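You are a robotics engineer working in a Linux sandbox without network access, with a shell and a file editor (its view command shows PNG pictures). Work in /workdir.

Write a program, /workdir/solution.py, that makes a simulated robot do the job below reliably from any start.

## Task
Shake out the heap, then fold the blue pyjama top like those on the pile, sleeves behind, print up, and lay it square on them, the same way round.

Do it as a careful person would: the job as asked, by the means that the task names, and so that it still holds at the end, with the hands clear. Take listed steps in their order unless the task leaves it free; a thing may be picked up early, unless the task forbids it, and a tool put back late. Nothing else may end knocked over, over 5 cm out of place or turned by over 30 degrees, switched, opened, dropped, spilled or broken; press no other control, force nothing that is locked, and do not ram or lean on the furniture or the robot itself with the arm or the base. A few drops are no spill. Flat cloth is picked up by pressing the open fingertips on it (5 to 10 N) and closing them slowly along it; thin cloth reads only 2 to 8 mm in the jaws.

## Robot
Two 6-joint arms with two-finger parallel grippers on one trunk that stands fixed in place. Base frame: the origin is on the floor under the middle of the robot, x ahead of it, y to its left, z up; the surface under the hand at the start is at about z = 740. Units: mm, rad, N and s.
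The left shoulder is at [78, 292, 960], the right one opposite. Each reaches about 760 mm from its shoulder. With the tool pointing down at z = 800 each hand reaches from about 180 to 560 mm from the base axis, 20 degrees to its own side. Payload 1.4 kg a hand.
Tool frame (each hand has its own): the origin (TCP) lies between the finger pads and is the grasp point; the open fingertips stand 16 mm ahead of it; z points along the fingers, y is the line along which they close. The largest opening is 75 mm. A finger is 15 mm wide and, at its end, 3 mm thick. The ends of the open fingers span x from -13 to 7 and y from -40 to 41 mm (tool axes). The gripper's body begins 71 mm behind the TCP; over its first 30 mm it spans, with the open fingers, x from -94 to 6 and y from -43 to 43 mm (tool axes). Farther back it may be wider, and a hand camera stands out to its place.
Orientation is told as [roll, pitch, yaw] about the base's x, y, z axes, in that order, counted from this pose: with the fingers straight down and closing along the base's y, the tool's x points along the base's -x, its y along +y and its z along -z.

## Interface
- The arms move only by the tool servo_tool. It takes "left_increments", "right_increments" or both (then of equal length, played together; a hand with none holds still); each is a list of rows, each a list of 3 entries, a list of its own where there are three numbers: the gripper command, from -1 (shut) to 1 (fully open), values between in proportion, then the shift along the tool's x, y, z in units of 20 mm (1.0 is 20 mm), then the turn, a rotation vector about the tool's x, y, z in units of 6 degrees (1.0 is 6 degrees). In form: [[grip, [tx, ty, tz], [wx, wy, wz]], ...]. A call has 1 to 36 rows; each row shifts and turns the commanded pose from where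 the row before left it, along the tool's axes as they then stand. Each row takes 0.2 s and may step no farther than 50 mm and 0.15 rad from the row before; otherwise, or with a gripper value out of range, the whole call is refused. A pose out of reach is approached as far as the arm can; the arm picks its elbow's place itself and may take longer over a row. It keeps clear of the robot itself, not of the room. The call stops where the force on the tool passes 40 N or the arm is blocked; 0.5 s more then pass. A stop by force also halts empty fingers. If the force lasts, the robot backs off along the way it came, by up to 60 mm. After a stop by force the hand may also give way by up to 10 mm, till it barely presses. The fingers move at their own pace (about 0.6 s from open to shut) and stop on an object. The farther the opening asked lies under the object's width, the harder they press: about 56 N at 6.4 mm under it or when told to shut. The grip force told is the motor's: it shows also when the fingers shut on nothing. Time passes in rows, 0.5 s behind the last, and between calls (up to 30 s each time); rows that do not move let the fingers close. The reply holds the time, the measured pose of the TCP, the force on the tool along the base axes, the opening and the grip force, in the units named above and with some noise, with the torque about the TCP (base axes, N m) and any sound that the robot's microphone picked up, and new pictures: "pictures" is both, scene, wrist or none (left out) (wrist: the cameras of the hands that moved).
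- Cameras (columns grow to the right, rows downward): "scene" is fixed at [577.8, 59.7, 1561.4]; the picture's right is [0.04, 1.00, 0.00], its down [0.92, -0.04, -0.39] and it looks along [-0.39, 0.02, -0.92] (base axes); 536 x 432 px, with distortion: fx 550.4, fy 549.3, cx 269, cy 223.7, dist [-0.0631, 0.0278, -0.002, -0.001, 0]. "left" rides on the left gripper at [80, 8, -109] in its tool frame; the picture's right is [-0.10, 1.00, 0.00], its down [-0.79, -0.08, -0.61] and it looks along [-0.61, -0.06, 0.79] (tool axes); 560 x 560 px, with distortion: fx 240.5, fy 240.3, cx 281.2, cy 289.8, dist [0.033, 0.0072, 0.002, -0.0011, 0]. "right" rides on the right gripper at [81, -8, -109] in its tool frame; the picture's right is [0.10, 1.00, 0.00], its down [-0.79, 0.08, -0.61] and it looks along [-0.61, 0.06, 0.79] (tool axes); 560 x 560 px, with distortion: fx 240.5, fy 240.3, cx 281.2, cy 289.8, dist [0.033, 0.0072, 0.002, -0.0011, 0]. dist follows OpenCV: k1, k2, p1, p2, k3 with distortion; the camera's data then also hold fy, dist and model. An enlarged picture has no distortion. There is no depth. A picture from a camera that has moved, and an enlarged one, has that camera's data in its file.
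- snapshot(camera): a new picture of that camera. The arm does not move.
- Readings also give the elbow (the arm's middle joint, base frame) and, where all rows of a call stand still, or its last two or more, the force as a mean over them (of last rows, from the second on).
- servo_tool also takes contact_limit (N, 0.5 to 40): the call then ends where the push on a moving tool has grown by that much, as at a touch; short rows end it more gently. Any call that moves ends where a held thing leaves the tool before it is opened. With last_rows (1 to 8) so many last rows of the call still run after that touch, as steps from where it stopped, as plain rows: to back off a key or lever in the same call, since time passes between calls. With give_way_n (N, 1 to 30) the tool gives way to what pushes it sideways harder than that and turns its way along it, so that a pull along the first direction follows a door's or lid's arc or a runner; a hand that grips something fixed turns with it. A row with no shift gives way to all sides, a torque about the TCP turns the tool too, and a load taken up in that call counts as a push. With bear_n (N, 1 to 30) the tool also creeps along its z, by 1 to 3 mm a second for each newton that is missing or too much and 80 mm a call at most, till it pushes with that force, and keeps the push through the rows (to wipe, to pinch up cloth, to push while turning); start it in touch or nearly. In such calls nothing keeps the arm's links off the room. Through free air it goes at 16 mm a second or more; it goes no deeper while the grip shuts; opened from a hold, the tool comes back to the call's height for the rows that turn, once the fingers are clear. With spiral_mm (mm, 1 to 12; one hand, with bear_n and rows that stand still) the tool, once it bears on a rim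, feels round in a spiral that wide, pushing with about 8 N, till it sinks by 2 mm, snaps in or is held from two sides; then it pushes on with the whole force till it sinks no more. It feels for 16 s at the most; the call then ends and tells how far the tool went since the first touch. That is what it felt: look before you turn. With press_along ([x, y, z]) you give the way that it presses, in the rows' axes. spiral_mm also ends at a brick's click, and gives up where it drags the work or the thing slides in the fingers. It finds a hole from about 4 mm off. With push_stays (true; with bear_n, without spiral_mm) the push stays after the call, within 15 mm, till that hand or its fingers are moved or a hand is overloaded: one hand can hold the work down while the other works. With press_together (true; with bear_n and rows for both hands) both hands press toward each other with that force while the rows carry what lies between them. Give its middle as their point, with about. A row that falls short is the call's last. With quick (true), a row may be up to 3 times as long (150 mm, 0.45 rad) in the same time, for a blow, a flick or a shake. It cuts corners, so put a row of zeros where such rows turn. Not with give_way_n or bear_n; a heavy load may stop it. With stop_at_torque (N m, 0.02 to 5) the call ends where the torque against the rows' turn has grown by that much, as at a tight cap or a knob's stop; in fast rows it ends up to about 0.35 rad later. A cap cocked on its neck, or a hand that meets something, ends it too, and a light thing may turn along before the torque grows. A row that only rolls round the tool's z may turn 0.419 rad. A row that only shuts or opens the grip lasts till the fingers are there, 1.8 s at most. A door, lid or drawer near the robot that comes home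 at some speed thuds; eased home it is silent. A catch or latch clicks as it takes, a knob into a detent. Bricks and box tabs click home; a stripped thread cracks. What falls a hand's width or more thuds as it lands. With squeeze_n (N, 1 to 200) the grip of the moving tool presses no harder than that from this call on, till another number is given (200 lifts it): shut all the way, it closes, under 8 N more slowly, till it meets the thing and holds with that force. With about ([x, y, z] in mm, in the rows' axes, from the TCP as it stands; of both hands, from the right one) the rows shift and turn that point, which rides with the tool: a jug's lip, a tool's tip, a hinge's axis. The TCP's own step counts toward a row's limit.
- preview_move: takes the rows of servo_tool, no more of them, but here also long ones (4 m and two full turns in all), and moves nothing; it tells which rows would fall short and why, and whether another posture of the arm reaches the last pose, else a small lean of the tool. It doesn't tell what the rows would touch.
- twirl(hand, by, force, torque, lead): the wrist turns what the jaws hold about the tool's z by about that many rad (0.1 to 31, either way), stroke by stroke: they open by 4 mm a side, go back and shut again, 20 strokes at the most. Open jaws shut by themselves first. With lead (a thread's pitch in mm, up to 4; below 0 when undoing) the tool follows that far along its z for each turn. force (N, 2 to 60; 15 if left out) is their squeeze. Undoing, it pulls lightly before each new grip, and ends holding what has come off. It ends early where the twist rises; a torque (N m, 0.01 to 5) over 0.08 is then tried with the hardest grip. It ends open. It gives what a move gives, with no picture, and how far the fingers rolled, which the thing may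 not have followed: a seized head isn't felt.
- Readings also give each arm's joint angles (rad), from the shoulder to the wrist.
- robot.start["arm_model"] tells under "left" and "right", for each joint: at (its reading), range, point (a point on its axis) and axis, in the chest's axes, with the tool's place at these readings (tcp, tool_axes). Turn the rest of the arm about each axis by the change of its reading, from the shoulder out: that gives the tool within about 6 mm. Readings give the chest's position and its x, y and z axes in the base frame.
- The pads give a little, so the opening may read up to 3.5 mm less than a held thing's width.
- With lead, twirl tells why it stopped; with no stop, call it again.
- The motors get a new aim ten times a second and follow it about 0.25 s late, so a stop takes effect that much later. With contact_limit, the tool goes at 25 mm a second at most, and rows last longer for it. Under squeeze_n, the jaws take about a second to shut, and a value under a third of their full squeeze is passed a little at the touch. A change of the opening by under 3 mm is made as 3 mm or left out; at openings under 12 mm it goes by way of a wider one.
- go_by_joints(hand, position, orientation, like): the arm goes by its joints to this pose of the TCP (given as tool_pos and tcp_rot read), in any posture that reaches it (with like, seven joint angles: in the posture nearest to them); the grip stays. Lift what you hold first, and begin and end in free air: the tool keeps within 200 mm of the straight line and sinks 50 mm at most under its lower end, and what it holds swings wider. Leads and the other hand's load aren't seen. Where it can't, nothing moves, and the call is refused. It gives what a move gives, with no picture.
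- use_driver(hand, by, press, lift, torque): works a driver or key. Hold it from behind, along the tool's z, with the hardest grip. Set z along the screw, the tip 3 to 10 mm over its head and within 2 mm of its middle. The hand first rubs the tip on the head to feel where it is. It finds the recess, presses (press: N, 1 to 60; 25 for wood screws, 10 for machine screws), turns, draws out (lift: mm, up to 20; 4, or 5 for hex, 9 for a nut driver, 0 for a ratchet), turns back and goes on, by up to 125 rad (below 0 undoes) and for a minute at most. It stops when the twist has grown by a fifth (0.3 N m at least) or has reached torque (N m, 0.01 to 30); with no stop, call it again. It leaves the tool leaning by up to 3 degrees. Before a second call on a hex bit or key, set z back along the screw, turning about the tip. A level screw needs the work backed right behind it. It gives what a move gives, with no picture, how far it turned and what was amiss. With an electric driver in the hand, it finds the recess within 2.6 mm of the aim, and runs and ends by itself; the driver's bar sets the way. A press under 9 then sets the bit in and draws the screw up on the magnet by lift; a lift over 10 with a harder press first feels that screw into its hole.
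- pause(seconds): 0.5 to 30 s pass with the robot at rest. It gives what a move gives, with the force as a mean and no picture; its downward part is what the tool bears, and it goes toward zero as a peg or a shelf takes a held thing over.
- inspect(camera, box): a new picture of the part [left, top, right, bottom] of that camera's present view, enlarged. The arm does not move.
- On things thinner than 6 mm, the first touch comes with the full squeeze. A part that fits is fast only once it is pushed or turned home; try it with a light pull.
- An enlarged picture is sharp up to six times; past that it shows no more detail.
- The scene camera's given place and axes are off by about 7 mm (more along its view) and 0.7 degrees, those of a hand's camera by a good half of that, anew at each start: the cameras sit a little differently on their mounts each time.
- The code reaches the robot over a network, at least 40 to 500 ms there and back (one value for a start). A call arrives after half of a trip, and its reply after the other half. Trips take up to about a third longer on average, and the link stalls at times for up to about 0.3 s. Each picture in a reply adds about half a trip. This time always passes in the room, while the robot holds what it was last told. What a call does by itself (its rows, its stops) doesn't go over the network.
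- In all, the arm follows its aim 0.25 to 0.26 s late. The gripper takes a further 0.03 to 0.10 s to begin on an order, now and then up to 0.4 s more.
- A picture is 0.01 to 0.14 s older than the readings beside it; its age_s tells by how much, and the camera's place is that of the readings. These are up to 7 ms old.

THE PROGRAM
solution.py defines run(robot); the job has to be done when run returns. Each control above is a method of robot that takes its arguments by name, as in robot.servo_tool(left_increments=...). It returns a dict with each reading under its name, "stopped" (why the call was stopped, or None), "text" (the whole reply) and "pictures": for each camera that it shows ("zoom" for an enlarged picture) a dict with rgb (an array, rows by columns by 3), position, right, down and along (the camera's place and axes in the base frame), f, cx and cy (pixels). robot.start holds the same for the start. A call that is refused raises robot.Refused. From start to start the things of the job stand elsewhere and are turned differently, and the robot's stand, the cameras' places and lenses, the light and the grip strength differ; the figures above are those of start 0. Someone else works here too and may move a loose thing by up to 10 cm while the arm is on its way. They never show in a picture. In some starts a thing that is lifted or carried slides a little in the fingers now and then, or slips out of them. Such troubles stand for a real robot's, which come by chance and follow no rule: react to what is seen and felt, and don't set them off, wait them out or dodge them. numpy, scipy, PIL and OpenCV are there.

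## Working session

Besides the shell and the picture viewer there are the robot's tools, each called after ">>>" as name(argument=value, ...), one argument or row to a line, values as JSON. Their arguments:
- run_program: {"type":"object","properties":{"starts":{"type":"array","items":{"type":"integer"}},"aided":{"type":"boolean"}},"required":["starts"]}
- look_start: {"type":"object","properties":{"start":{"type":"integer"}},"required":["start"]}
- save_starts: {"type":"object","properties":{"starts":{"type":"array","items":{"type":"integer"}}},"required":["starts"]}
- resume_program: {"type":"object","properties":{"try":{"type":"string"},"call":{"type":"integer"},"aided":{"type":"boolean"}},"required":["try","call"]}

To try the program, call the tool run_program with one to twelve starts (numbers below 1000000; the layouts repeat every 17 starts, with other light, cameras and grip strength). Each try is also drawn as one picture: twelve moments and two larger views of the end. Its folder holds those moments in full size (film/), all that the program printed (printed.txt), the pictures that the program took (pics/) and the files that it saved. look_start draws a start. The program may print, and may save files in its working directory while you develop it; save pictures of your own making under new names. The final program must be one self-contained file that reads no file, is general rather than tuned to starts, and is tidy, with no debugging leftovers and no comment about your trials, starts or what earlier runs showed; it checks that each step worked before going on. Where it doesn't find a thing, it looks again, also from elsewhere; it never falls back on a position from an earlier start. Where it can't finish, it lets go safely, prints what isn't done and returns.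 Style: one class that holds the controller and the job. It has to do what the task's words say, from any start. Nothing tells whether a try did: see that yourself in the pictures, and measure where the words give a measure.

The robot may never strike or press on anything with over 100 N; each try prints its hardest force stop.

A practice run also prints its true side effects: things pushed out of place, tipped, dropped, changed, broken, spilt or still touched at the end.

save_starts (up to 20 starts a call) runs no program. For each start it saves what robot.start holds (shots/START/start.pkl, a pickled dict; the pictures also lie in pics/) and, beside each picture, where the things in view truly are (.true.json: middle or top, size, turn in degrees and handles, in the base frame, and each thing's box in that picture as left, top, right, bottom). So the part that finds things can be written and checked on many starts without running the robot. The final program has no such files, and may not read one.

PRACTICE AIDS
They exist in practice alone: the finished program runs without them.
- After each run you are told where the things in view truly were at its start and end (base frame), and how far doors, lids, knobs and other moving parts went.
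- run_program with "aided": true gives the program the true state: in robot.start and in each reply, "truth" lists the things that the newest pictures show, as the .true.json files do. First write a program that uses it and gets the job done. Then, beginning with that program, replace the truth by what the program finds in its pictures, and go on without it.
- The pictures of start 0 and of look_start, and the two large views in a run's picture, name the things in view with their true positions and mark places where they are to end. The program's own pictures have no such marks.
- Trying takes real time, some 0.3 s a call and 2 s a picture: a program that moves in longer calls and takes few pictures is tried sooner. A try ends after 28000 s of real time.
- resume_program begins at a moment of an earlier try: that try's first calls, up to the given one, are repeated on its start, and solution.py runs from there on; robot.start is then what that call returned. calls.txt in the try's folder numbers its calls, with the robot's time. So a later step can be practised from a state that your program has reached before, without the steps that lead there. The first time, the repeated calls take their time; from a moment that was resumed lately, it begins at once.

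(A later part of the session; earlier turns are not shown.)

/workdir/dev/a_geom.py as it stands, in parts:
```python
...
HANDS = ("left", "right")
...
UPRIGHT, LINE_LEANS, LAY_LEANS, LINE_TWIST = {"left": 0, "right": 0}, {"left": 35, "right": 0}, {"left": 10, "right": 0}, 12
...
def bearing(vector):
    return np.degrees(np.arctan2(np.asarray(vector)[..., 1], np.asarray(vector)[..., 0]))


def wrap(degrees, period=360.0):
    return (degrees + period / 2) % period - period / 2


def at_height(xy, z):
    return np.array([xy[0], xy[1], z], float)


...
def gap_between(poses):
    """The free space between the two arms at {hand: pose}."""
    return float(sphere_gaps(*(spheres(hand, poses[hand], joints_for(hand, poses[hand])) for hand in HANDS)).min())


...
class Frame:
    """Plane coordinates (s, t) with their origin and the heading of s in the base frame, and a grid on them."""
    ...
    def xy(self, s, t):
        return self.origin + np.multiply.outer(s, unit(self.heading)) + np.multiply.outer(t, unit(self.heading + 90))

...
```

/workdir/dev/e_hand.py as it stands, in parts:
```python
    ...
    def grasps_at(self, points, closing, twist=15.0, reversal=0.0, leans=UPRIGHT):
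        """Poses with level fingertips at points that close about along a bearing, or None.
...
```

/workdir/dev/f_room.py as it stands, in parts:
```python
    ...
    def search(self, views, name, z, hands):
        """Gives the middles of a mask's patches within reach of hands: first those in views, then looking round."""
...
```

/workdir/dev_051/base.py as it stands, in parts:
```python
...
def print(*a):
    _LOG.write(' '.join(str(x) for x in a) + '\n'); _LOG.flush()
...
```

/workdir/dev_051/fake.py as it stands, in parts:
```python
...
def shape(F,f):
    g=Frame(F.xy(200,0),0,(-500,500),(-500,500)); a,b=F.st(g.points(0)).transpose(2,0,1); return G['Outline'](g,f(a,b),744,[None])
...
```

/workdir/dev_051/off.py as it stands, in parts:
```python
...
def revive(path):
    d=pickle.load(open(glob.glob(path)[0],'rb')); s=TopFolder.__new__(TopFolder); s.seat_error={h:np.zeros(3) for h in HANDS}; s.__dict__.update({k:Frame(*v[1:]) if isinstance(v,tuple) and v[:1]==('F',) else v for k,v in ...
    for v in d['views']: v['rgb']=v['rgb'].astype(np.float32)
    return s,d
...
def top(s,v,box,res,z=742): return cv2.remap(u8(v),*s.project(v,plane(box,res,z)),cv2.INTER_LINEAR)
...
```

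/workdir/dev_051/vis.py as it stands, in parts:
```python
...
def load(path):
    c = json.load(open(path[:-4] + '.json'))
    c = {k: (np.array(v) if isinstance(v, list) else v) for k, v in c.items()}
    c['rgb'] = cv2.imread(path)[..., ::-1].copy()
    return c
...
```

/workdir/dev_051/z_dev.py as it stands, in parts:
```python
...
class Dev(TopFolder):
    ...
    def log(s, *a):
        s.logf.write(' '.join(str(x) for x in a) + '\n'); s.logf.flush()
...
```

```bash
cd /workdir; cat > tmp/lp.py <<'E'
import re,glob,sys,pickle,numpy as np
np.set_printoptions(precision=1,suppress=True,linewidth=200)
for d in sorted(glob.glob('runs/0[4-9]*_start*')):
    if int(d[5:8])<int(sys.argv[1]): continue
    try: L=open(d+'/log.txt').read().split('\n')
    except: continue
    for k,l in enumerate(L):
        if l.startswith('HALF') and k+6<len(L) and L[k+2].startswith('shift'):
            ls=[l for l in L[k:k+9] if l.startswith('t ') and '| l' in l and '| r' in l]
            if len(ls)<4: continue
            out=d[5:].replace('_start',' ')
            for l in ls[2:4]:
                m=re.search(r'\| l \[(.*?)\] e\[(.*?)\] F\[(.*?)\] g(\S+)',l); p=np.array(m[1].split(),float)
                out+=' | r%d e[%s] F[%s] g%s'%(np.hypot(p[0]-60,p[1]-300),m[2],m[3],m[4])
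            f=sorted(glob.glob(d+'/*_hem.pkl'))
            w=np.degrees(pickle.load(open(f[-1],'rb'))['state']['wrist_error']['left'][3:]) if f else ''
            print(out,w,'STOP'*('stopped' in ls[3]), 'L' if 'left hand' in ls[3] else 'R' if 'right hand' in ls[3] else '')
E
OMP_NUM_THREADS=1 python3 tmp/lp.py 40 | cut -c1-170
```

```text
040 34 | r375 e[ 4  0 11] F[0 0 5] g44.3 | r375 e[ 6 -1 17] F[-2  0  7] g4.7 [-1.   1.4 -1. ]  
040 36 | r363 e[ 5 -2 13] F[-2  1  8] g44.3 | r363 e[10 -7 16] F[-1  1 10] g6.1 [ 1.9 -1.7 -0.4]  
040 37 | r345 e[ 6 -1 12] F[-2  1  9] g44.1 | r345 e[12 -4 14] F[-1  0  9] g6.6 [ 0.7  2.7 -1.4]  
040 38 | r366 e[ 5 -2 11] F[0 1 6] g43.7 | r366 e[ 9 -4 16] F[-3  1  9] g4.9 [-2.1 -1.   0.7]  
040 39 | r354 e[ 2  0 14] F[-1  0  8] g43.9 | r354 e[ 5 -1 15] F[-2  1  9] g4.2 [ 3.   2.5 -1.1]  
040 40 | r369 e[ 3 -1 11] F[-1  0  6] g44.0 | r369 e[ 6 -2 16] F[-1  1  8] g6.3 [-1.1 -0.8  0.3]  
040 41 | r362 e[ 5  2 12] F[-1  0  6] g43.8 | r362 e[ 8  0 15] F[0 1 9] g4.2 [ 0.2  0.7 -1.6]  
040 42 | r366 e[ 2  1 14] F[-2  1  8] g43.9 | r366 e[ 6 -2 16] F[-2  1 10] g6.1 [ 3.1 -1.2  0. ]  
040 44 | r367 e[2 2 9] F[0 1 5] g44.3 | r367 e[ 5  1 16] F[-1  0  8] g4.0 [-3.7  0.3 -1.3]  
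040 45 | r348 e[ 8  0 14] F[-2  0  9] g43.7 | r348 e[11 -3 15] F[-1  1  8] g5.9 [ 1.9 -2.2  2.1]  
040 46 | r354 e[ 2 -1 13] F[-2  1  8] g44.0 | r354 e[ 6 -3 15] F[-3  1  8] g5.1 [ 3.1 -1.1 -0. ]  
043 51 | r374 e[ 4 -1 12] F[0 0 6] g43.4 | r374 e[ 6 -3 16] F[-1  0 10] g3.1 [-0.8  1.7 -0.3]  
043 52 | r455 e[ 1 -4 10] F[0 0 3] g43.6 | r455 e[ 13 -15  25] F[-2  2  8] g5.0 [-1.7  2.3  3. ]  
043 53 | r349 e[ 8 -4 13] F[-2  1  8] g43.8 | r349 e[13 -8 15] F[-3  2 10] g4.6 [ 1.8 -0.9 -0. ]  
043 54 | r347 e[ 5 -1 12] F[-2  0  7] g43.8 | r347 e[11 -4 15] F[-2  1  8] g4.5 [ 0.7  3.4 -1.5]  
043 55 | r362 e[ 5 -2 11] F[-2  0  5] g43.9 | r362 e[ 8 -3 16] F[-2  2  9] g6.5 [-2.1 -1.1  0.5]  
043 56 | r357 e[ 4 -3 14] F[-2  0  8] g43.7 | r357 e[ 9 -4 16] F[-2  0 10] g6.8 [ 2.8  2.4 -1.9]  
043 58 | r361 e[ 6  0 13] F[-1  0  6] g43.7 | r361 e[ 9 -1 16] F[-1  1  8] g6.2 [ 0.4  0.4 -0.9]  
043 59 | r359 e[ 3 -1 13] F[0 0 8] g43.6 | r359 e[ 7 -3 16] F[-1  1 10] g6.1 [ 3.1 -1.  -0.2]  
043 60 | r314 e[ 6  0 12] F[-4  1 10] g43.7 | r314 e[ 9 -4 13] F[-3  1  9] g3.4 [ 1.2  0.7 -0.6]  
043 61 | r369 e[ 6 -2 10] F[ 0 -1  4] g43.8 | r369 e[ 8 -3 16] F[-2  0  8] g6.0 [-3.6  0.4 -0.4]  
043 65 | r354 e[ 3 -1 13] F[-1  0  8] g43.9 | r354 e[10 -4 16] F[-2  1  8] g4.1 [ 1.8 -1.  -1.3]  
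043 66 | r380 e[ 3  0 12] F[-1  0  6] g43.8 | r380 e[ 7 -3 17] F[1 0 9] g6.4 [-1.8  1.8  4. ]  
047 68 | r358 e[ 9 -4 11] F[-1  0  6] g43.8 | r358 e[15 -9 16] F[-1  0  8] g5.0 [-0.9  1.3 -1.1]  
047 69 | r453 e[ 2 -5 10] F[ 0 -2  1] g44.2 | r453 e[ 12 -17  25] F[-2  1  7] g3.5 [-2.   2.6  2.9]  
047 70 | r352 e[ 6 -6 13] F[-2  0  7] g44.0 | r352 e[10 -9 16] F[-1  0  7] g4.8 [ 1.5 -1.6 -0.9]  
047 71 | r355 e[10 -2 13] F[-1  0  7] g43.8 | r355 e[16 -6 16] F[-1  0  6] g7.0 [ 0.8  2.7 -1.5]  
047 72 | r357 e[ 8 -1  9] F[-1  0  6] g43.9 | r357 e[14 -6 16] F[-1  0  8] g5.5 [-2.4 -0.5  0.6]  
047 73 | r352 e[10 -8 13] F[-4  1  8] g43.8 | r352 e[ 14 -10  16] F[-2  1  8] g4.2 [ 3.3  2.7 -1.1]  
047 74 | r359 e[ 7 -2 11] F[-2  1  5] g43.8 | r359 e[14 -6 16] F[-1  0  6] g6.1 [-1.2 -0.6  0.5]  
047 76 | r352 e[ 7 -3 12] F[-2  0  7] g44.1 | r352 e[12 -8 15] F[-2  0  6] g5.9 [ 3.2 -1.   0.4]  
047 77 | r314 e[10 -3 12] F[-3  1  9] g44.1 | r314 e[14 -5 13] F[-2  1  7] g3.1 [ 1.1  0.5 -1.1]  
047 78 | r357 e[ 7 -1  8] F[-1  0  4] g44.0 | r357 e[15 -5 16] F[0 0 6] g5.0 [-3.7  0.2 -1.3]  
047 79 | r339 e[12 -6 14] F[-3  1  9] g44.0 | r339 e[16 -7 15] F[-1 -1  6] g4.1 [ 1.8 -2.2  2.2]  
047 80 | r343 e[11 -5 14] F[-2  1  9] g44.3 | r343 e[15 -7 15] F[-2  1  7] g4.7 [ 3.2 -0.7 -0.2]  
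050 81 | r355 e[ 8 -3 10] F[-3  1  6] g43.8 | r355 e[16 -8 16] F[-2  0  6] g5.8 [-3.7  1.5 -0.1]  
050 82 | r350 e[10 -5 12] F[-1  0  6] g44.5 | r350 e[14 -8 15] F[-2  0  8] g2.8 [ 2.5 -0.4 -1.5]  
050 84 | r365 e[ 7 -4  9] F[-1 -1  5] g43.9 | r365 e[  7 -11  16] F[-3  2  9] g2.0 [-1.   0.  -2.4]  
050 85 | r366 e[ 8 -2 11] F[-3  1  7] g43.9 | r366 e[15 -7 17] F[-3  2  8] g3.1 [-1.2  1.2 -0.8]  
050 87 | r343 e[ 9 -8 13] F[-2  0  6] g43.5 | r343 e[ 13 -11  15] F[-2  0  7] g4.5 [ 1.5 -1.4 -0.2]  
050 88 | r341 e[ 9 -4 12] F[-3  0  9] g43.7 | r341 e[14 -8 15] F[-2  0  8] g5.8 [ 0.8  2.8 -1.3]  
050 90 | r360 e[11 -5 14] F[-2  0  9] g43.8 | r360 e[15 -7 17] F[-1  1  6] g4.2 [ 2.7  2.7 -0.5]  
050 92 | r349 e[10 -3 11] F[0 0 5] g43.7 | r349 e[14 -7 15] F[-1  0  7] g5.2 [ 0.4  0.4 -1.6]  
050 93 | r355 e[ 9 -4 13] F[-2  1  6] g44.2 | r355 e[14 -8 16] F[-3 -1  6] g4.8 [ 3.  -0.9  0.7]  
050 94 | r321 e[ 4  2 12] F[-1  0  9] g44.6 | r321 e[ 7 -2 12] F[-2  0  9] g4.6 [1.5 0.4 0.3]  
050 95 | r359 e[ 4 -1  9] F[-1  0  4] g43.9 | r359 e[15 -5 15] F[0 0 5] g1.9 [-3.8  0.2 -0.9]  
051 101 | r366 e[ 6 -6 11] F[-1  0  5] g43.5 | r366 e[ 11 -11  17] F[0 0 6] g4.8 [-0.9  0.2 -2.9]  
051 109 | r346 e[11 -5 12] F[-1  0  6] g43.8 | r346 e[17 -8 15] F[0 1 7] g2.5 [ 0.1  0.6 -1.3]  
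051 111 | r305 e[11 -1 13] F[-2  1 10] g44.0 | r305 e[14 -2 12] F[-1  0  6] g4.4 [ 1.1  0.7 -0.4]  
051 81 | r349 e[ 8 -2  9] F[-2  1  5] g43.8 | r349 e[15 -7 15] F[-1  0  7] g5.4 [-3.8  1.5 -0.1]  
051 82 | r353 e[ 9 -4 12] F[-2 -1  8] g43.7 | r353 e[15 -9 15] F[0 1 8] g3.1 [ 2.5 -0.4 -1.3]  
051 86 | r445 e[ 1 -2  7] F[-1  2  4] g43.7 | r445 e[11  6 25] F[-1 -1  0] g3.2 [-2.4  2.3  3.6] STOP L
051 87 | r362 e[ 7 -7 13] F[-2  0  7] g43.8 | r362 e[ 10 -10  16] F[-2  1  7] g5.4 [ 1.5 -1.3 -0.2]  
051 92 | r353 e[ 7 -3 11] F[-1  0  6] g43.7 | r353 e[12 -7 16] F[-2  0  7] g3.1 [ 0.1  0.5 -1.6]  
051 93 | r354 e[10 -4 13] F[-2  1  8] g43.7 | r354 e[14 -7 16] F[-2  0  7] g3.1 [ 2.9 -0.9  1. ]  
051 94 | r307 e[ 8 -4 12] F[-2 -1  9] g43.6 | r307 e[13 -4 12] F[-1  0  6] g5.0 [ 1.1  0.3 -1.1]  
051 96 | r339 e[11 -5 14] F[-3  1  8] g44.0 | r339 e[14 -8 15] F[-1  1  7] g3.7 [ 1.9 -2.   1.2]  
051 97 | r348 e[11 -3 14] F[-2  1  8] g44.5 | r348 e[14 -6 16] F[0 0 6] g3.4 [ 3.1 -1.  -0.2]  
052 102 | r369 e[10 -3 11] F[-1  1  6] g43.8 | r369 e[17 -8 17] F[-1 -1  7] g2.8 [-1.3  1.6 -0.1]  
052 103 | r446 e[-2 -3  8] F[0 0 2] g43.3 | r446 e[ 6  5 24] F[1 0 0] g1.1 [-2.4  2.3  3.2] STOP L
052 105 | r347 e[14 -5 13] F[0 0 9] g43.7 | r347 e[17 -8 15] F[-2  0  8] g6.2 [ 0.4  2.6 -0.8]  
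052 106 | r358 e[ 7 -1 10] F[-1  0  7] g43.7 | r358 e[12 -5 15] F[-2  0  7] g4.7 [-2.4 -0.8  1. ]  
052 108 | r354 e[ 9 -1 10] F[0 0 4] g44.3 | r354 e[15 -4 14] F[0 0 7] g3.0 [-1.5 -0.5  0.3]  
052 113 | r342 e[10 -5 13] F[-2  0  8] g43.7 | r342 e[14 -8 15] F[-2  0  6] g6.4 [ 2.2 -2.3  1.3]  
052 117 | r360 e[1 0 7] F[-2  1  7] g43.7 | r360 e[ 6  0 17] F[1 0 0] g0.0 [-1.5  2.2  4.3] STOP L
052 117 | r362 e[0 0 7] F[-4  1 10] g43.5 | r362 e[ 7  1 16] F[-6  5 18] g0.0 [-1.5  2.2  4.3]  
052 118 | r364 e[ 6 -5 11] F[-1  0  5] g43.8 | r364 e[ 11 -11  16] F[-2  1  7] g3.2 [-1.4  0.1 -2. ]  
052 120 | r440 e[ 1 -2  5] F[0 1 4] g44.5 | r440 e[ 2 -1 22] F[-12  14  22] g6.8 [-2.   2.4  3.4]  
052 124 | r350 e[11 -4 14] F[-2  0  8] g43.6 | r350 e[14 -7 16] F[-2  0  6] g5.0 [ 3.   2.4 -1.4]  
052 128 | r300 e[ 9 -1 12] F[-4  0 10] g43.8 | r300 e[13 -2 12] F[-1  0  7] g6.4 [ 1.3  0.7 -0.4]  
052 145 | r327 e[ 9 -1 13] F[-1  0 10] g43.8 | r327 e[15 -1 14] F[-2  0  8] g4.8 [ 0.9  0.7 -0.8]  
```

```bash
cd /workdir; grep -c "" runs/052_start117/calls.txt; sed -n 40,62p runs/052_start117/calls.txt | cut -c1-220; ls runs/052_start117/pics | head -80 | tr '\n' ' '; grep -l "bear_n" dev*/*.py runs/0[01]*_start*/solution.py 2>/dev/null | head -20
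```

```text
526
40 134.7 s servo_tool
41 138.5 s servo_tool
42 141.5 s servo_tool
43 145.7 s servo_tool
44 150.0 s servo_tool
45 151.5 s servo_tool
46 153.9 s servo_tool
47 160.5 s servo_tool
48 162.0 s servo_tool
49 164.2 s servo_tool
50 167.4 s servo_tool
51 171.5 s servo_tool
52 174.9 s servo_tool
53 179.7 s servo_tool
54 184.7 s servo_tool
55 187.3 s servo_tool
56 189.0 s servo_tool
57 191.4 s servo_tool
58 197.3 s servo_tool
59 198.9 s servo_tool
60 200.9 s servo_tool
61 202.6 s servo_tool
62 205.3 s servo_tool
000_left.json 000_left.png 000_right.json 000_right.png 000_scene.json 000_scene.png 001_left.json 001_left.png 001_right.json 001_right.png 002_left.json 002_left.png 002_right.json 002_right.png 004_left.json 004_left.png 004_right.json 004_right.png 005_right.json 005_right.png 007_left.json 007_left.png 007_right.json 007_right.png 025_left.json 025_left.png 025_right.json 025_right.png 026_left.json 026_left.png 026_right.json 026_right.png 043_left.json 043_left.png 043_right.json 043_right.png 044_left.json 044_left.png 044_right.json 044_right.png 058_left.json 058_left.png 058_right.json 058_right.png 060_right.json 060_right.png 070_right.json 070_right.png 073_left.json 073_left.png 074_left.json 074_left.png 074_right.json 074_right.png 075_left.json 075_left.png 075_right.json 075_right.png 082_left.json 082_left.png 087_left.json 087_left.png 104_right.json 104_right.png 118_right.json 118_right.png 130_right.json 130_right.png 143_right.json 143_right.png 157_right.json 157_right.png 169_right.json 169_right.png 185_right.json 185_right.png 193_right.json 193_right.png 214_right.json 214_right.png dev/base.py
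dev_050/base.py
dev_051/base.py
runs/006_start0/solution.py
runs/006_start10/solution.py
runs/006_start13/solution.py
runs/006_start5/solution.py
runs/007_start0/solution.py
runs/007_start10/solution.py
runs/007_start11/solution.py
runs/007_start13/solution.py
runs/007_start14/solution.py
runs/007_start4/solution.py
runs/007_start5/solution.py
runs/007_start8/solution.py
runs/008_start0/solution.py
runs/008_start10/solution.py
runs/008_start11/solution.py
runs/008_start12/solution.py
runs/008_start13/solution.py
```

```bash
cd /workdir; ls runs/052_start102/pics | grep left.png | tr '\n' ' '; python3 - <<'E'
import cv2,numpy as np
a=[cv2.imread('runs/052_start117/pics/%03d_left.png'%k) for k in (75,82,87)]
cv2.imwrite('tmp/b.png',np.hstack(a))
E
```

```text
000_left.png 001_left.png 002_left.png 004_left.png 007_left.png 026_left.png 027_left.png 050_left.png 051_left.png 069_left.png 070_left.png 084_left.png 085_left.png 098_left.png 111_left.png 112_left.png 114_left.png 121_left.png 
```

View /workdir/tmp/b.png

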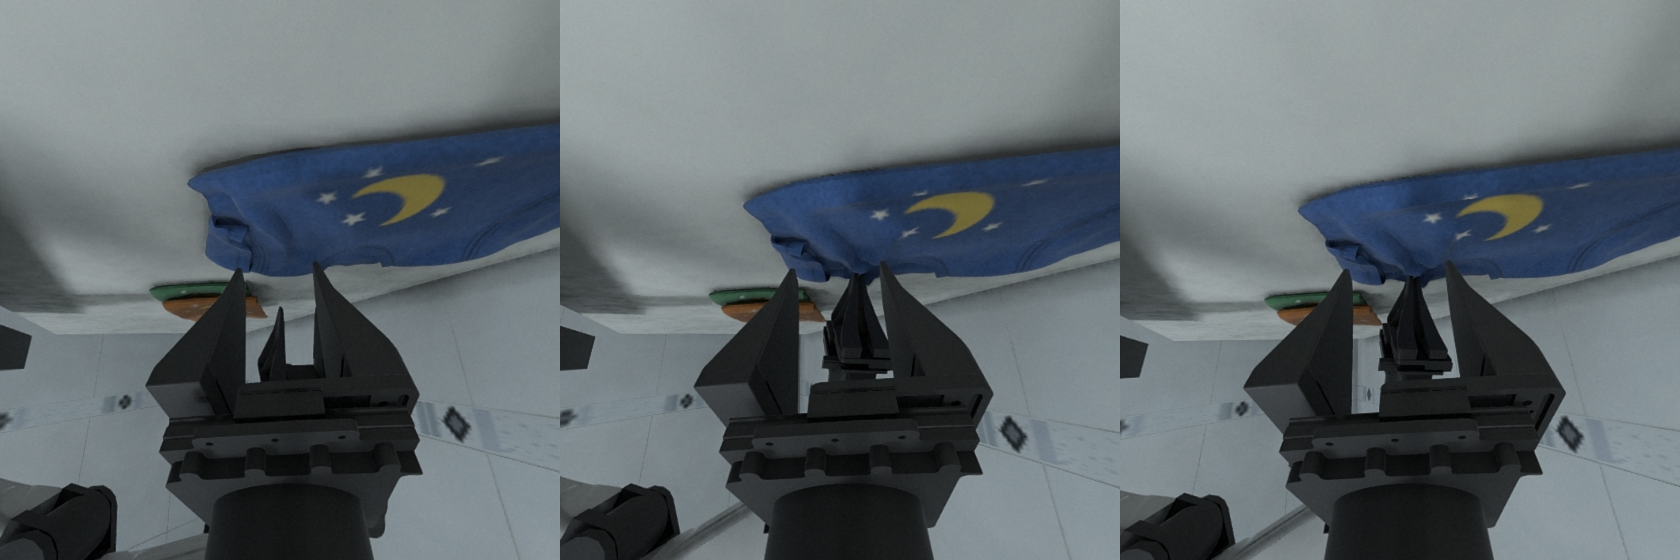

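```bash
cd /workdir; OMP_NUM_THREADS=1 python3 tmp/hem.py 36 | cut -c1-170; OMP_NUM_THREADS=1 python3 dev/st.py 052 '106' 'flap,flat,hem,end' 1.2 5; cp tmp/a.png tmp/c.png; OMP_NUM_THREADS=1 python3 dev/st.py 051 '96' 'flap,flat,hem,end' 1.2 5; python3 -c "
import cv2,numpy as np
a,b=cv2.imread('tmp/c.png'),cv2.imread('tmp/a.png'); w=min(a.shape[1],b.shape[1]); cv2.imwrite('tmp/a.png',np.vstack([a[:,:w],b[:,:w]]))"
```

```text
038 22      own [129 111] top 825 L 207 hem 20 in 25 gaps [4.3, 4.3, 4.3] F 7 e  7 10 28   [ 3.4 -0.7
039 24      own [102 102] top 830 L 217 hem 37 in 8 gaps [4.5, 4.2, 4.2] F 7 e  7  9 28   [1.5 1.4
040 34      own [ 80 101] top 819 L 212 hem 15 in 30 gaps [4.3, 4.0, 4.0] F 6 e  8 11 28   [-6.4 -3.7
040 36      own [129 119] top 836 L 211 hem 5 in 40 gaps [6.5, 6.1, 6.1] F 8 e 16 10 27   [ 2.1 -1.2
040 37      own [132  85] top 819 L 204 hem 40 in 5 gaps [7.8, 7.0, 7.0] F 7 e 18 12 29   [-1.3 -5.5
040 38      own [ 98 105] top 817 L 210 hem 35 in 10 gaps [6.2, 3.8, 3.8] F 7 e  7  9 29   [ 3.1 -1.2
040 39      own [124 105] top 818 L 209 hem 17 in 28 gaps [4.8, 4.6, 4.6] F 6 e  9 10 29   [ 2.7 -1.5
040 40      own [ 79 106] top 829 L 214 hem 15 in 30 gaps [5.2, 4.8, 4.8] F 7 e 11  9 29   [-2.  -3.5
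040 41      own [105  97] top 830 L 218 hem 23 in 22 gaps [3.4, 5.0, 4.8] F 6 e  6 10 28 thin  [ 3.2 -1.6
040 42      own [101 104] top 834 L 211 hem 46 in 0 gaps [5.0, 4.9, 4.9] F 7 e  5 10 28   [-0.9 -1.2
040 44      own [68 97] top 839 L 214 hem 35 in 10 gaps [2.7, 6.7, 6.1] F 6 e 10 12 29 thin  [-4.5 -6.4
040 45      own [103 101] top 822 L 210 hem 43 in 2 gaps [5.0, 5.0, 5.0] F 8 e  6  6 29   [ 9.2 -1.1
040 46      own [111 117] top 823 L 214 hem 18 in 27 gaps [4.9, 4.6, 4.6] F 8 e 11 10 29   [ 4.2 -1.6
043 51      own [ 90 101] top 838 L 211 hem 10 in 35 gaps [3.6, 5.0, 4.8] F 6 e  8  8 29 thin  [-10.9  -8. 
043 52      own [96 91] top 831 L 215 hem 18 in 27 gaps [6.2, 4.9, 4.7] F 8 e  7  0 17   [-4.2 -7.2
043 53      own [109  81] top 820 L 222 hem 37 in 10 gaps [7.6, 7.2, 7.2] F 8 e  9 10 27   [ 0.8 -1. 
043 54      own [114  93] top 837 L 203 hem 23 in 22 gaps [6.1, 4.5, 4.5] F 8 e 12 11 29   [-0.4 -9.1
043 55      own [92 96] top 836 L 213 hem 37 in 8 gaps [4.3, 4.0, 4.0] F 7 e  6  9 28   [ 0.8 -3.3
043 56      own [102 106] top 820 L 205 hem 21 in 25 gaps [5.7, 5.3, 5.3] F 6 e  8 11 29   [ 5.1 -2.9
043 58      own [88 90] top 825 L 217 hem 26 in 19 gaps [3.6, 6.2, 6.0] F 7 e  7 10 29 thin  [ 2.5 -0.8
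043 59      own [90 83] top 835 L 217 hem 23 in 22 gaps [4.3, 4.3, 4.3] F 7 e  6  9 28   [-1.3 -0.4
043 60      own [100 105] top 827 L 203 hem 1 in 44 gaps [3.4, 4.9, 3.4] F 5 e  7 12 28 thin  [-3.2 -0.8
043 61      own [87 92] top 823 L 215 hem 15 in 30 gaps [4.8, 4.2, 4.2] F 7 e  7  9 29   [-4.5 -7.2
043 65      own [129 106] top 824 L 210 hem 37 in 8 gaps [4.8, 4.8, 4.8] F 6 e 10 11 28   [-0.2 -1.2
043 66      own [102  91] top 831 L 211 hem 29 in 16 gaps [4.1, 3.8, 3.8] F 7 e 10 11 28   [-13.7 -11.4
047 68      own [127 102] top 820 L 215 hem 25 in 21 gaps [4.9, 3.8, 3.8] F 7 e 10  9 28   [-6.3 -4.7
047 69      own [119 102] top 826 L 210 hem 11 in 34 gaps [6.4, 6.1, 4.8] F 9 e 13  1 16   [ -4.6 -11. 
047 70      own [121 112] top 817 L 211 hem 20 in 25 gaps [5.2, 4.8, 4.8] F 8 e  6  5 29   [4.  0.9
047 71      own [122 103] top 820 L 201 hem 1 in 44 gaps [6.6, 5.9, 5.9] F 8 e  9  8 28   [ 0.1 -5.2
047 72      own [87 80] top 817 L 213 hem 47 in -1 gaps [3.8, 3.6, 3.6] F 6 e  7  9 28   [ 1.  -2.8
047 73      own [98 94] top 821 L 212 hem 32 in 13 gaps [4.2, 4.0, 4.0] F 7 e  8  9 27   [ 3.8 -0.3
047 74      own [ 92 102] top 827 L 213 hem 30 in 15 gaps [5.8, 5.8, 5.8] F 7 e  5  8 29   [ 0.8 -0.8
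047 76      own [123 103] top 817 L 209 hem 27 in 18 gaps [8.0, 7.3, 7.3] F 5 e 10 10 29   [-0.5 -3.6
047 77      own [125 106] top 819 L 213 hem 13 in 32 gaps [7.1, 6.7, 6.7] F 6 e  9 10 28   [-2.5 -2.8
047 78      own [107 114] top 824 L 214 hem 30 in 15 gaps [3.2, 3.0, 2.9] F 7 e  7 10 29   [-2.  -2.7
047 79      own [118  91] top 814 L 204 hem 41 in 4 gaps [6.3, 4.4, 4.4] F 7 e  7  8 28   [13.3 -0.1
047 80      own [97 90] top 815 L 216 hem 32 in 13 gaps [6.5, 4.0, 4.0] F 7 e  7  6 29   [ 7.3 -3.4
050 81 DROP own [ -23 -103] top 836 L 216 hem 56 in -10 gaps [3.0, 3.0, 3.0] F 7 e  6 10 28   [-3.1 -1. 
050 82      own [75 78] top 832 L 209 hem 26 in 19 gaps [4.2, 3.9, 3.9] F 8 e  9 10 28   [-0.3 -1.7
050 84      own [116 104] top 823 L 214 hem 17 in 28 gaps [5.4, 5.4, 5.4] F 10 e  6  3 24   [ 2.5 -6.3
050 85      own [108  99] top 820 L 211 hem 35 in 10 gaps [6.5, 6.1, 6.1] F 7 e  8 10 29   [-4.4 -2.8
050 87      own [105  90] top 819 L 216 hem 7 in 38 gaps [5.4, 5.1, 5.1] F 9 e  9  7 29   [ 4.  -2.1
050 88      own [87 61] top 820 L 209 hem 40 in 6 gaps [8.1, 7.4, 7.4] F 8 e 17 12 29   [ 0.3 -8.5
050 90      own [87 94] top 815 L 211 hem 33 in 12 gaps [4.5, 4.2, 4.2] F 8 e 12 10 29   [ 1.5 -5.5
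050 92      own [88 43] top 826 L 220 hem 52 in -6 gaps [4.3, 4.3, 4.3] F 7 e  8 10 29   [-0.9 -0.6
050 93 DROP own [-29 -59] top 831 L 212 hem 36 in 9 gaps [4.2, 4.2, 4.2] F 8 e  1  8 28   [-0.  -1.5
050 94      own [91 94] top 823 L 213 hem 27 in 18 gaps [4.3, 4.3, 4.3] F 5 e  8 12 29   [ 1.6 -3.5
050 95      own [ 74 101] top 832 L 219 hem 30 in 15 gaps [4.0, 3.6, 3.6] F 8 e  8  9 28   [-5.2 -5.9
051 101      own [95 94] top 827 L 217 hem 20 in 25 gaps [7.0, 6.7, 6.7] F 7 e  6  2 25   [ 1. -7.
051 109      own [102 104] top 820 L 211 hem 24 in 21 gaps [4.8, 4.6, 4.6] F 9 e  7  9 29   [ 0.2 -1. 
051 111      own [70 87] top 829 L 215 hem 24 in 21 gaps [3.3, 3.3, 3.3] F 5 e  9 14 28   [-2.4  3.4
051 81      own [98 96] top 829 L 221 hem 43 in 2 gaps [5.1, 5.0, 5.0] F 7 e  7 11 28   [-4.5 -3.6
051 82      own [98 87] top 820 L 205 hem 19 in 26 gaps [5.9, 3.6, 3.4] F 7 e  7  8 28   [ 0.2 -1.6
051 86      own [88 71] top 832 L 213 hem 33 in 12 gaps [2.7, 4.1, 4.1] F 0 e  3 -1 17 thin  [-5.9 -7.8
051 87      own [102  87] top 825 L 217 hem 22 in 23 gaps [5.1, 5.1, 5.1] F 9 e  8  5 29   [ 4.1 -0.7
051 92      own [97 84] top 819 L 220 hem 27 in 18 gaps [6.7, 6.5, 6.5] F 8 e 11 12 28   [0.3 0.2
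051 93      own [86 99] top 823 L 217 hem 28 in 17 gaps [6.4, 6.2, 6.2] F 8 e  6 10 28   [ 0.3 -0.7
051 94      own [116  93] top 819 L 219 hem 32 in 13 gaps [6.6, 6.3, 6.3] F 6 e  8 14 28   [1.6 2.3
051 96 DROP own [  0 -61] top 833 L 204 hem 24 in 21 gaps [3.0, 3.0, 3.0] F 8 e  5  5 27   [7.2 1.6
051 97      own [ 89 101] top 821 L 207 hem 10 in 35 gaps [3.6, 3.4, 3.4] F 6 e  7  8 29   [ 3.6 -1.4
052 102      own [88 91] top 822 L 218 hem 27 in 18 gaps [7.5, 7.0, 7.0] F 7 e 10 11 34   [-9.8 -8.1
052 103      own [ 63 111] top 831 L 209 hem 13 in 32 gaps [5.7, 5.3, 5.3] F 0 e  6  1 18   [-4.3 -3.7
052 105      own [85 76] top 818 L 207 hem 40 in 5 gaps [5.9, 3.6, 3.6] F 8 e  5  7 31   [-4.4 -8.1
052 106 DROP own [-44 -98] top 838 L 213 hem 28 in 17 gaps [3.9, 3.9, 3.9] F 9 e  6  7 33   [ 1.7 -5.4
052 108      own [100  98] top 822 L 215 hem 34 in 11 gaps [6.3, 5.9, 5.9] F 9 e  8 11 35   [0.7 0.7
052 113      own [86 79] top 820 L 206 hem 36 in 9 gaps [3.2, 6.4, 6.0] F 8 e  6  6 31 thin  [ 5.9 -3.3
052 118      own [96 96] top 824 L 220 hem 37 in 8 gaps [4.5, 4.2, 4.2] F 8 e  6  4 23   [-3.5 -6.7
052 120      own [85 59] top 825 L 215 hem 14 in 31 gaps [4.9, 4.9, 4.7] F 7 e  4  1 16   [-6.1  1.1
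052 124      own [103  70] top 819 L 210 hem 37 in 8 gaps [2.9, 4.3, 4.3] F 8 e  4  8 33 thin  [ 1.5 -2.5
052 128      own [85 80] top 831 L 207 hem 14 in 31 gaps [3.8, 3.6, 3.6] F 7 e 10 18 38   [-0.4 -2.5
052 145      own [102  93] top 820 L 207 hem 26 in 19 gaps [5.0, 4.8, 4.8] F 6 e 10 19 37   [-6.1 -2.3
```

View /workdir/tmp/a.png

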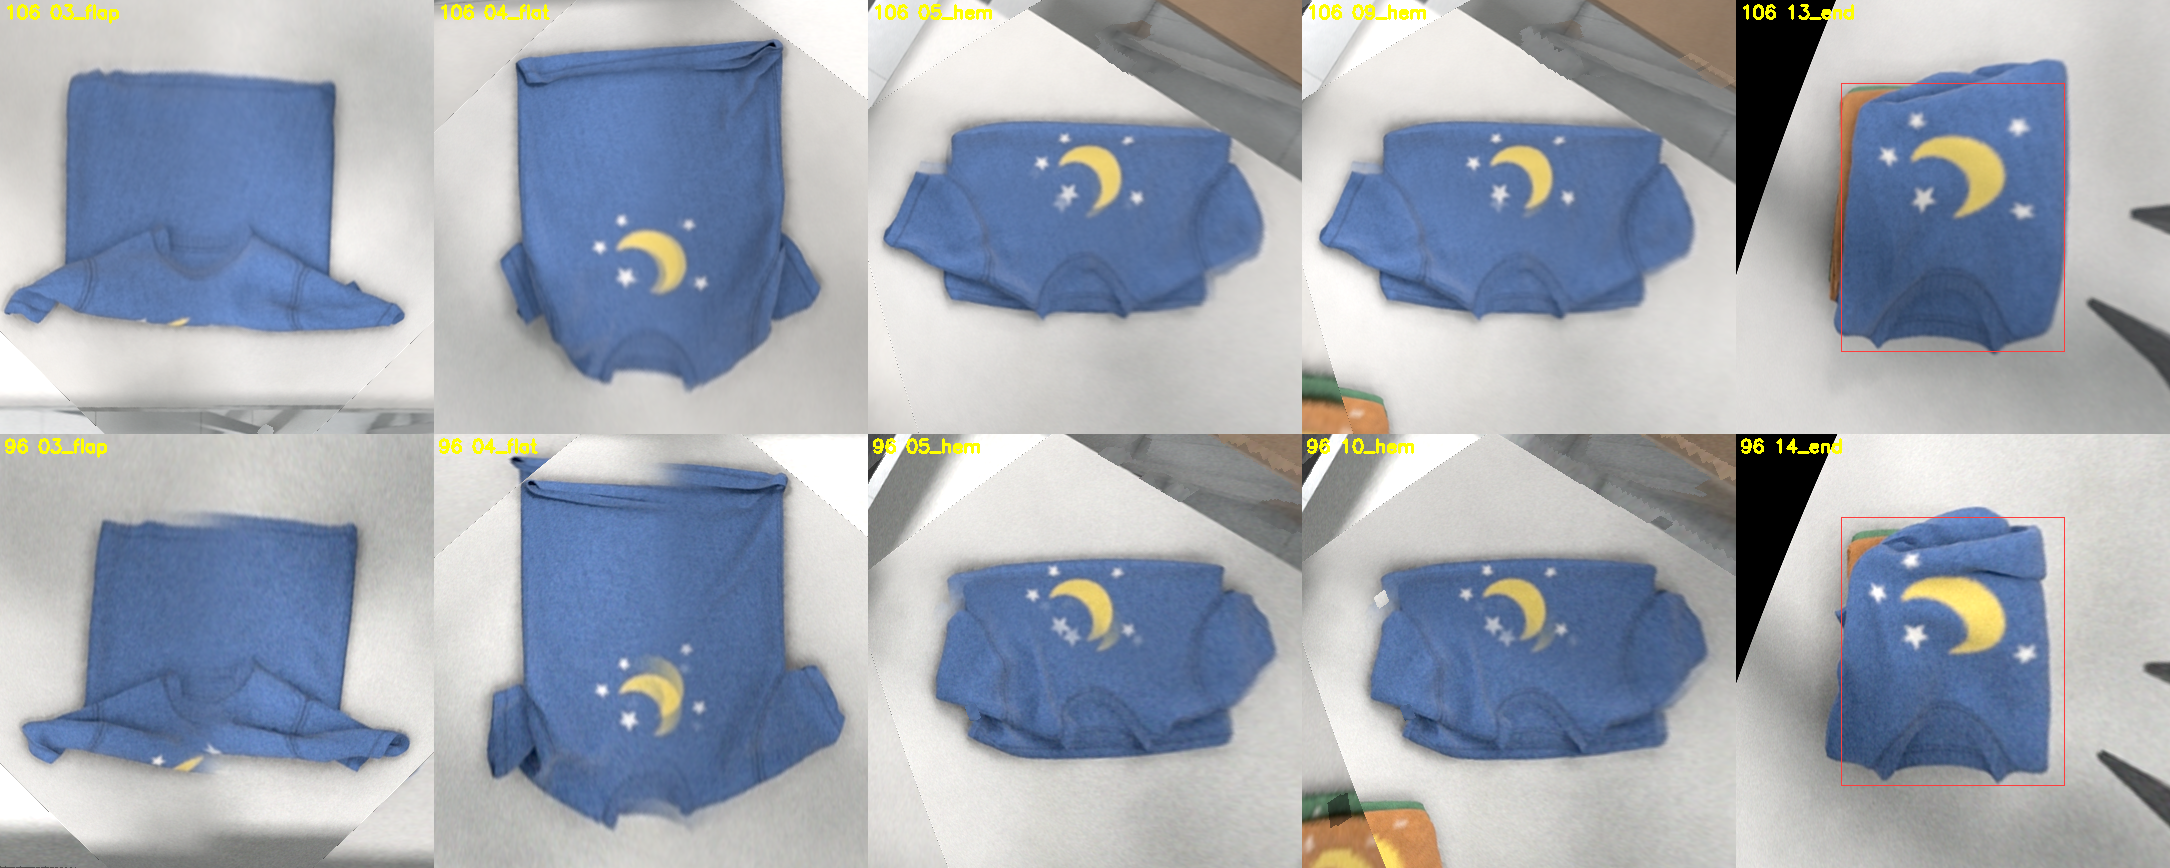

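```bash
cd /workdir; cat dev/off.py; cat > tmp/inset.py <<'E'
exec(open('/workdir/dev/off.py').read())
for f in sorted(glob.glob('runs/052_start*')):
    fs=sorted(glob.glob(f+'/*_hem.pkl')); s,d=revive(fs[-1]); top=Frame(*d['frame']); out=f[-3:]
    for L in (118,128,138):
        pts={'right':at_height(top.xy(62,86),743),'left':at_height(top.xy(62+L,86),743)}
        g=s.grasps_at(pts,top.heading+90,leans=LINE_LEANS)
        out+=' | none' if g is None else ' | gap %d tilts %d %d twist %d %d'%(gap_between(g),*[np.degrees(np.arccos(-g[h][1][2,2])) for h in HANDS],*[wrap(bearing(g[h][1][:,1])-top.heading-90,180) for h in HANDS])
    print(out)
E
OMP_NUM_THREADS=1 python3 tmp/inset.py
```

```text
import sys, glob, pickle, time, os; sys.path.insert(0,'/workdir/dev')
from vis import grid, label, save
src=''.join(open(f).read() for f in sorted(glob.glob('/workdir/dev/[a-y]_*.py'))); exec(compile(src,'core','exec'))
np.set_printoptions(precision=1, suppress=True, linewidth=200)
def revive(path):
    d=pickle.load(open(glob.glob(path)[0],'rb')); s=TopFolder.__new__(TopFolder); s.seat_error={h:np.zeros(3) for h in HANDS}; s.__dict__.update({k:Frame(*v[1:]) if isinstance(v,tuple) and v[:1]==('F',) else v for k,v in d['state'].items()}); s.note=lambda *a:None
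    for v in d['views']: v['rgb']=v['rgb'].astype(np.float32)
    return s,d
def plane(box,res,z):
    X,Y=np.meshgrid(np.arange(box[1],box[0],-res),np.arange(box[3],box[2],-res),indexing='ij'); return np.stack([X,Y,np.full(X.shape,z)],-1).astype(float)
def mosaic(s,views,box,res,z=740):
    P=plane(box,res,z); acc=np.zeros(P.shape); W=np.zeros(P.shape[:2])
    for v in views:
        u,w=s.project(v,P); im=cv2.remap(v['rgb'],u,w,cv2.INTER_LINEAR)*190
        ok=cv2.erode(((v['rgb'].max(-1)>0.36)|(v['rgb'].max(-1)>1.5*v['rgb'].min(-1)+0.02)).astype(np.uint8),np.ones((5,5)))
        ok=cv2.remap(ok,u,w,cv2.INTER_NEAREST)*1e9/np.linalg.norm(P-v['position'],axis=-1)**3
        acc+=im*ok[...,None]; W+=ok
    return (acc/np.maximum(W,1e-6)[...,None]).clip(0,255).astype(np.uint8)

def u8(v): return (v['rgb']*190).clip(0,255).astype(np.uint8)
def top(s,v,box,res,z=742): return cv2.remap(u8(v),*s.project(v,plane(box,res,z)),cv2.INTER_LINEAR)
def px(p,box,res): return (int(round((box[3]-p[1])/res)),int(round((box[1]-p[0])/res)))
102 | gap 73 tilts 37 36 twist 0 -22 | gap 83 tilts 37 36 twist 0 -22 | gap 93 tilts 37 36 twist 0 -22
103 | gap 44 tilts 45 13 twist 0 -3 | gap 44 tilts 41 11 twist 0 -2 | gap 44 tilts 39 8 twist 0 -2
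105 | gap 50 tilts 37 23 twist 0 -9 | gap 60 tilts 37 23 twist 0 -9 | gap 69 tilts 37 23 twist 0 -9
106 | gap 44 tilts 29 28 twist 5 -11 | gap 65 tilts 37 25 twist 0 -11 | gap 74 tilts 37 25 twist 0 -11
108 | gap 69 tilts 37 33 twist 0 -17 | gap 78 tilts 37 33 twist 0 -17 | gap 89 tilts 37 33 twist 0 -17
113 | gap 44 tilts 41 16 twist 0 -3 | gap 46 tilts 37 16 twist 0 -3 | gap 56 tilts 37 16 twist 0 -3
117 | gap 45 tilts 29 29 twist 0 -16 | gap 73 tilts 37 30 twist 0 -15 | gap 84 tilts 37 30 twist 0 -15
118 | gap 44 tilts 44 13 twist 0 -1 | gap 44 tilts 41 11 twist 0 -1 | gap 44 tilts 39 8 twist 0 -1
120 | gap 44 tilts 45 12 twist 0 -4 | gap 44 tilts 42 10 twist 0 -3 | gap 44 tilts 39 8 twist 0 -2
124 | gap 44 tilts 27 30 twist 4 -10 | gap 65 tilts 37 26 twist 0 -11 | gap 75 tilts 37 26 twist 0 -11
128 | gap 62 tilts 37 32 twist 0 -37 | gap 72 tilts 37 32 twist 0 -37 | gap 82 tilts 37 32 twist 0 -37
145 | gap 66 tilts 37 32 twist 0 -24 | gap 76 tilts 37 32 twist 1 -24 | gap 47 tilts 17 32 twist 18 -27
```

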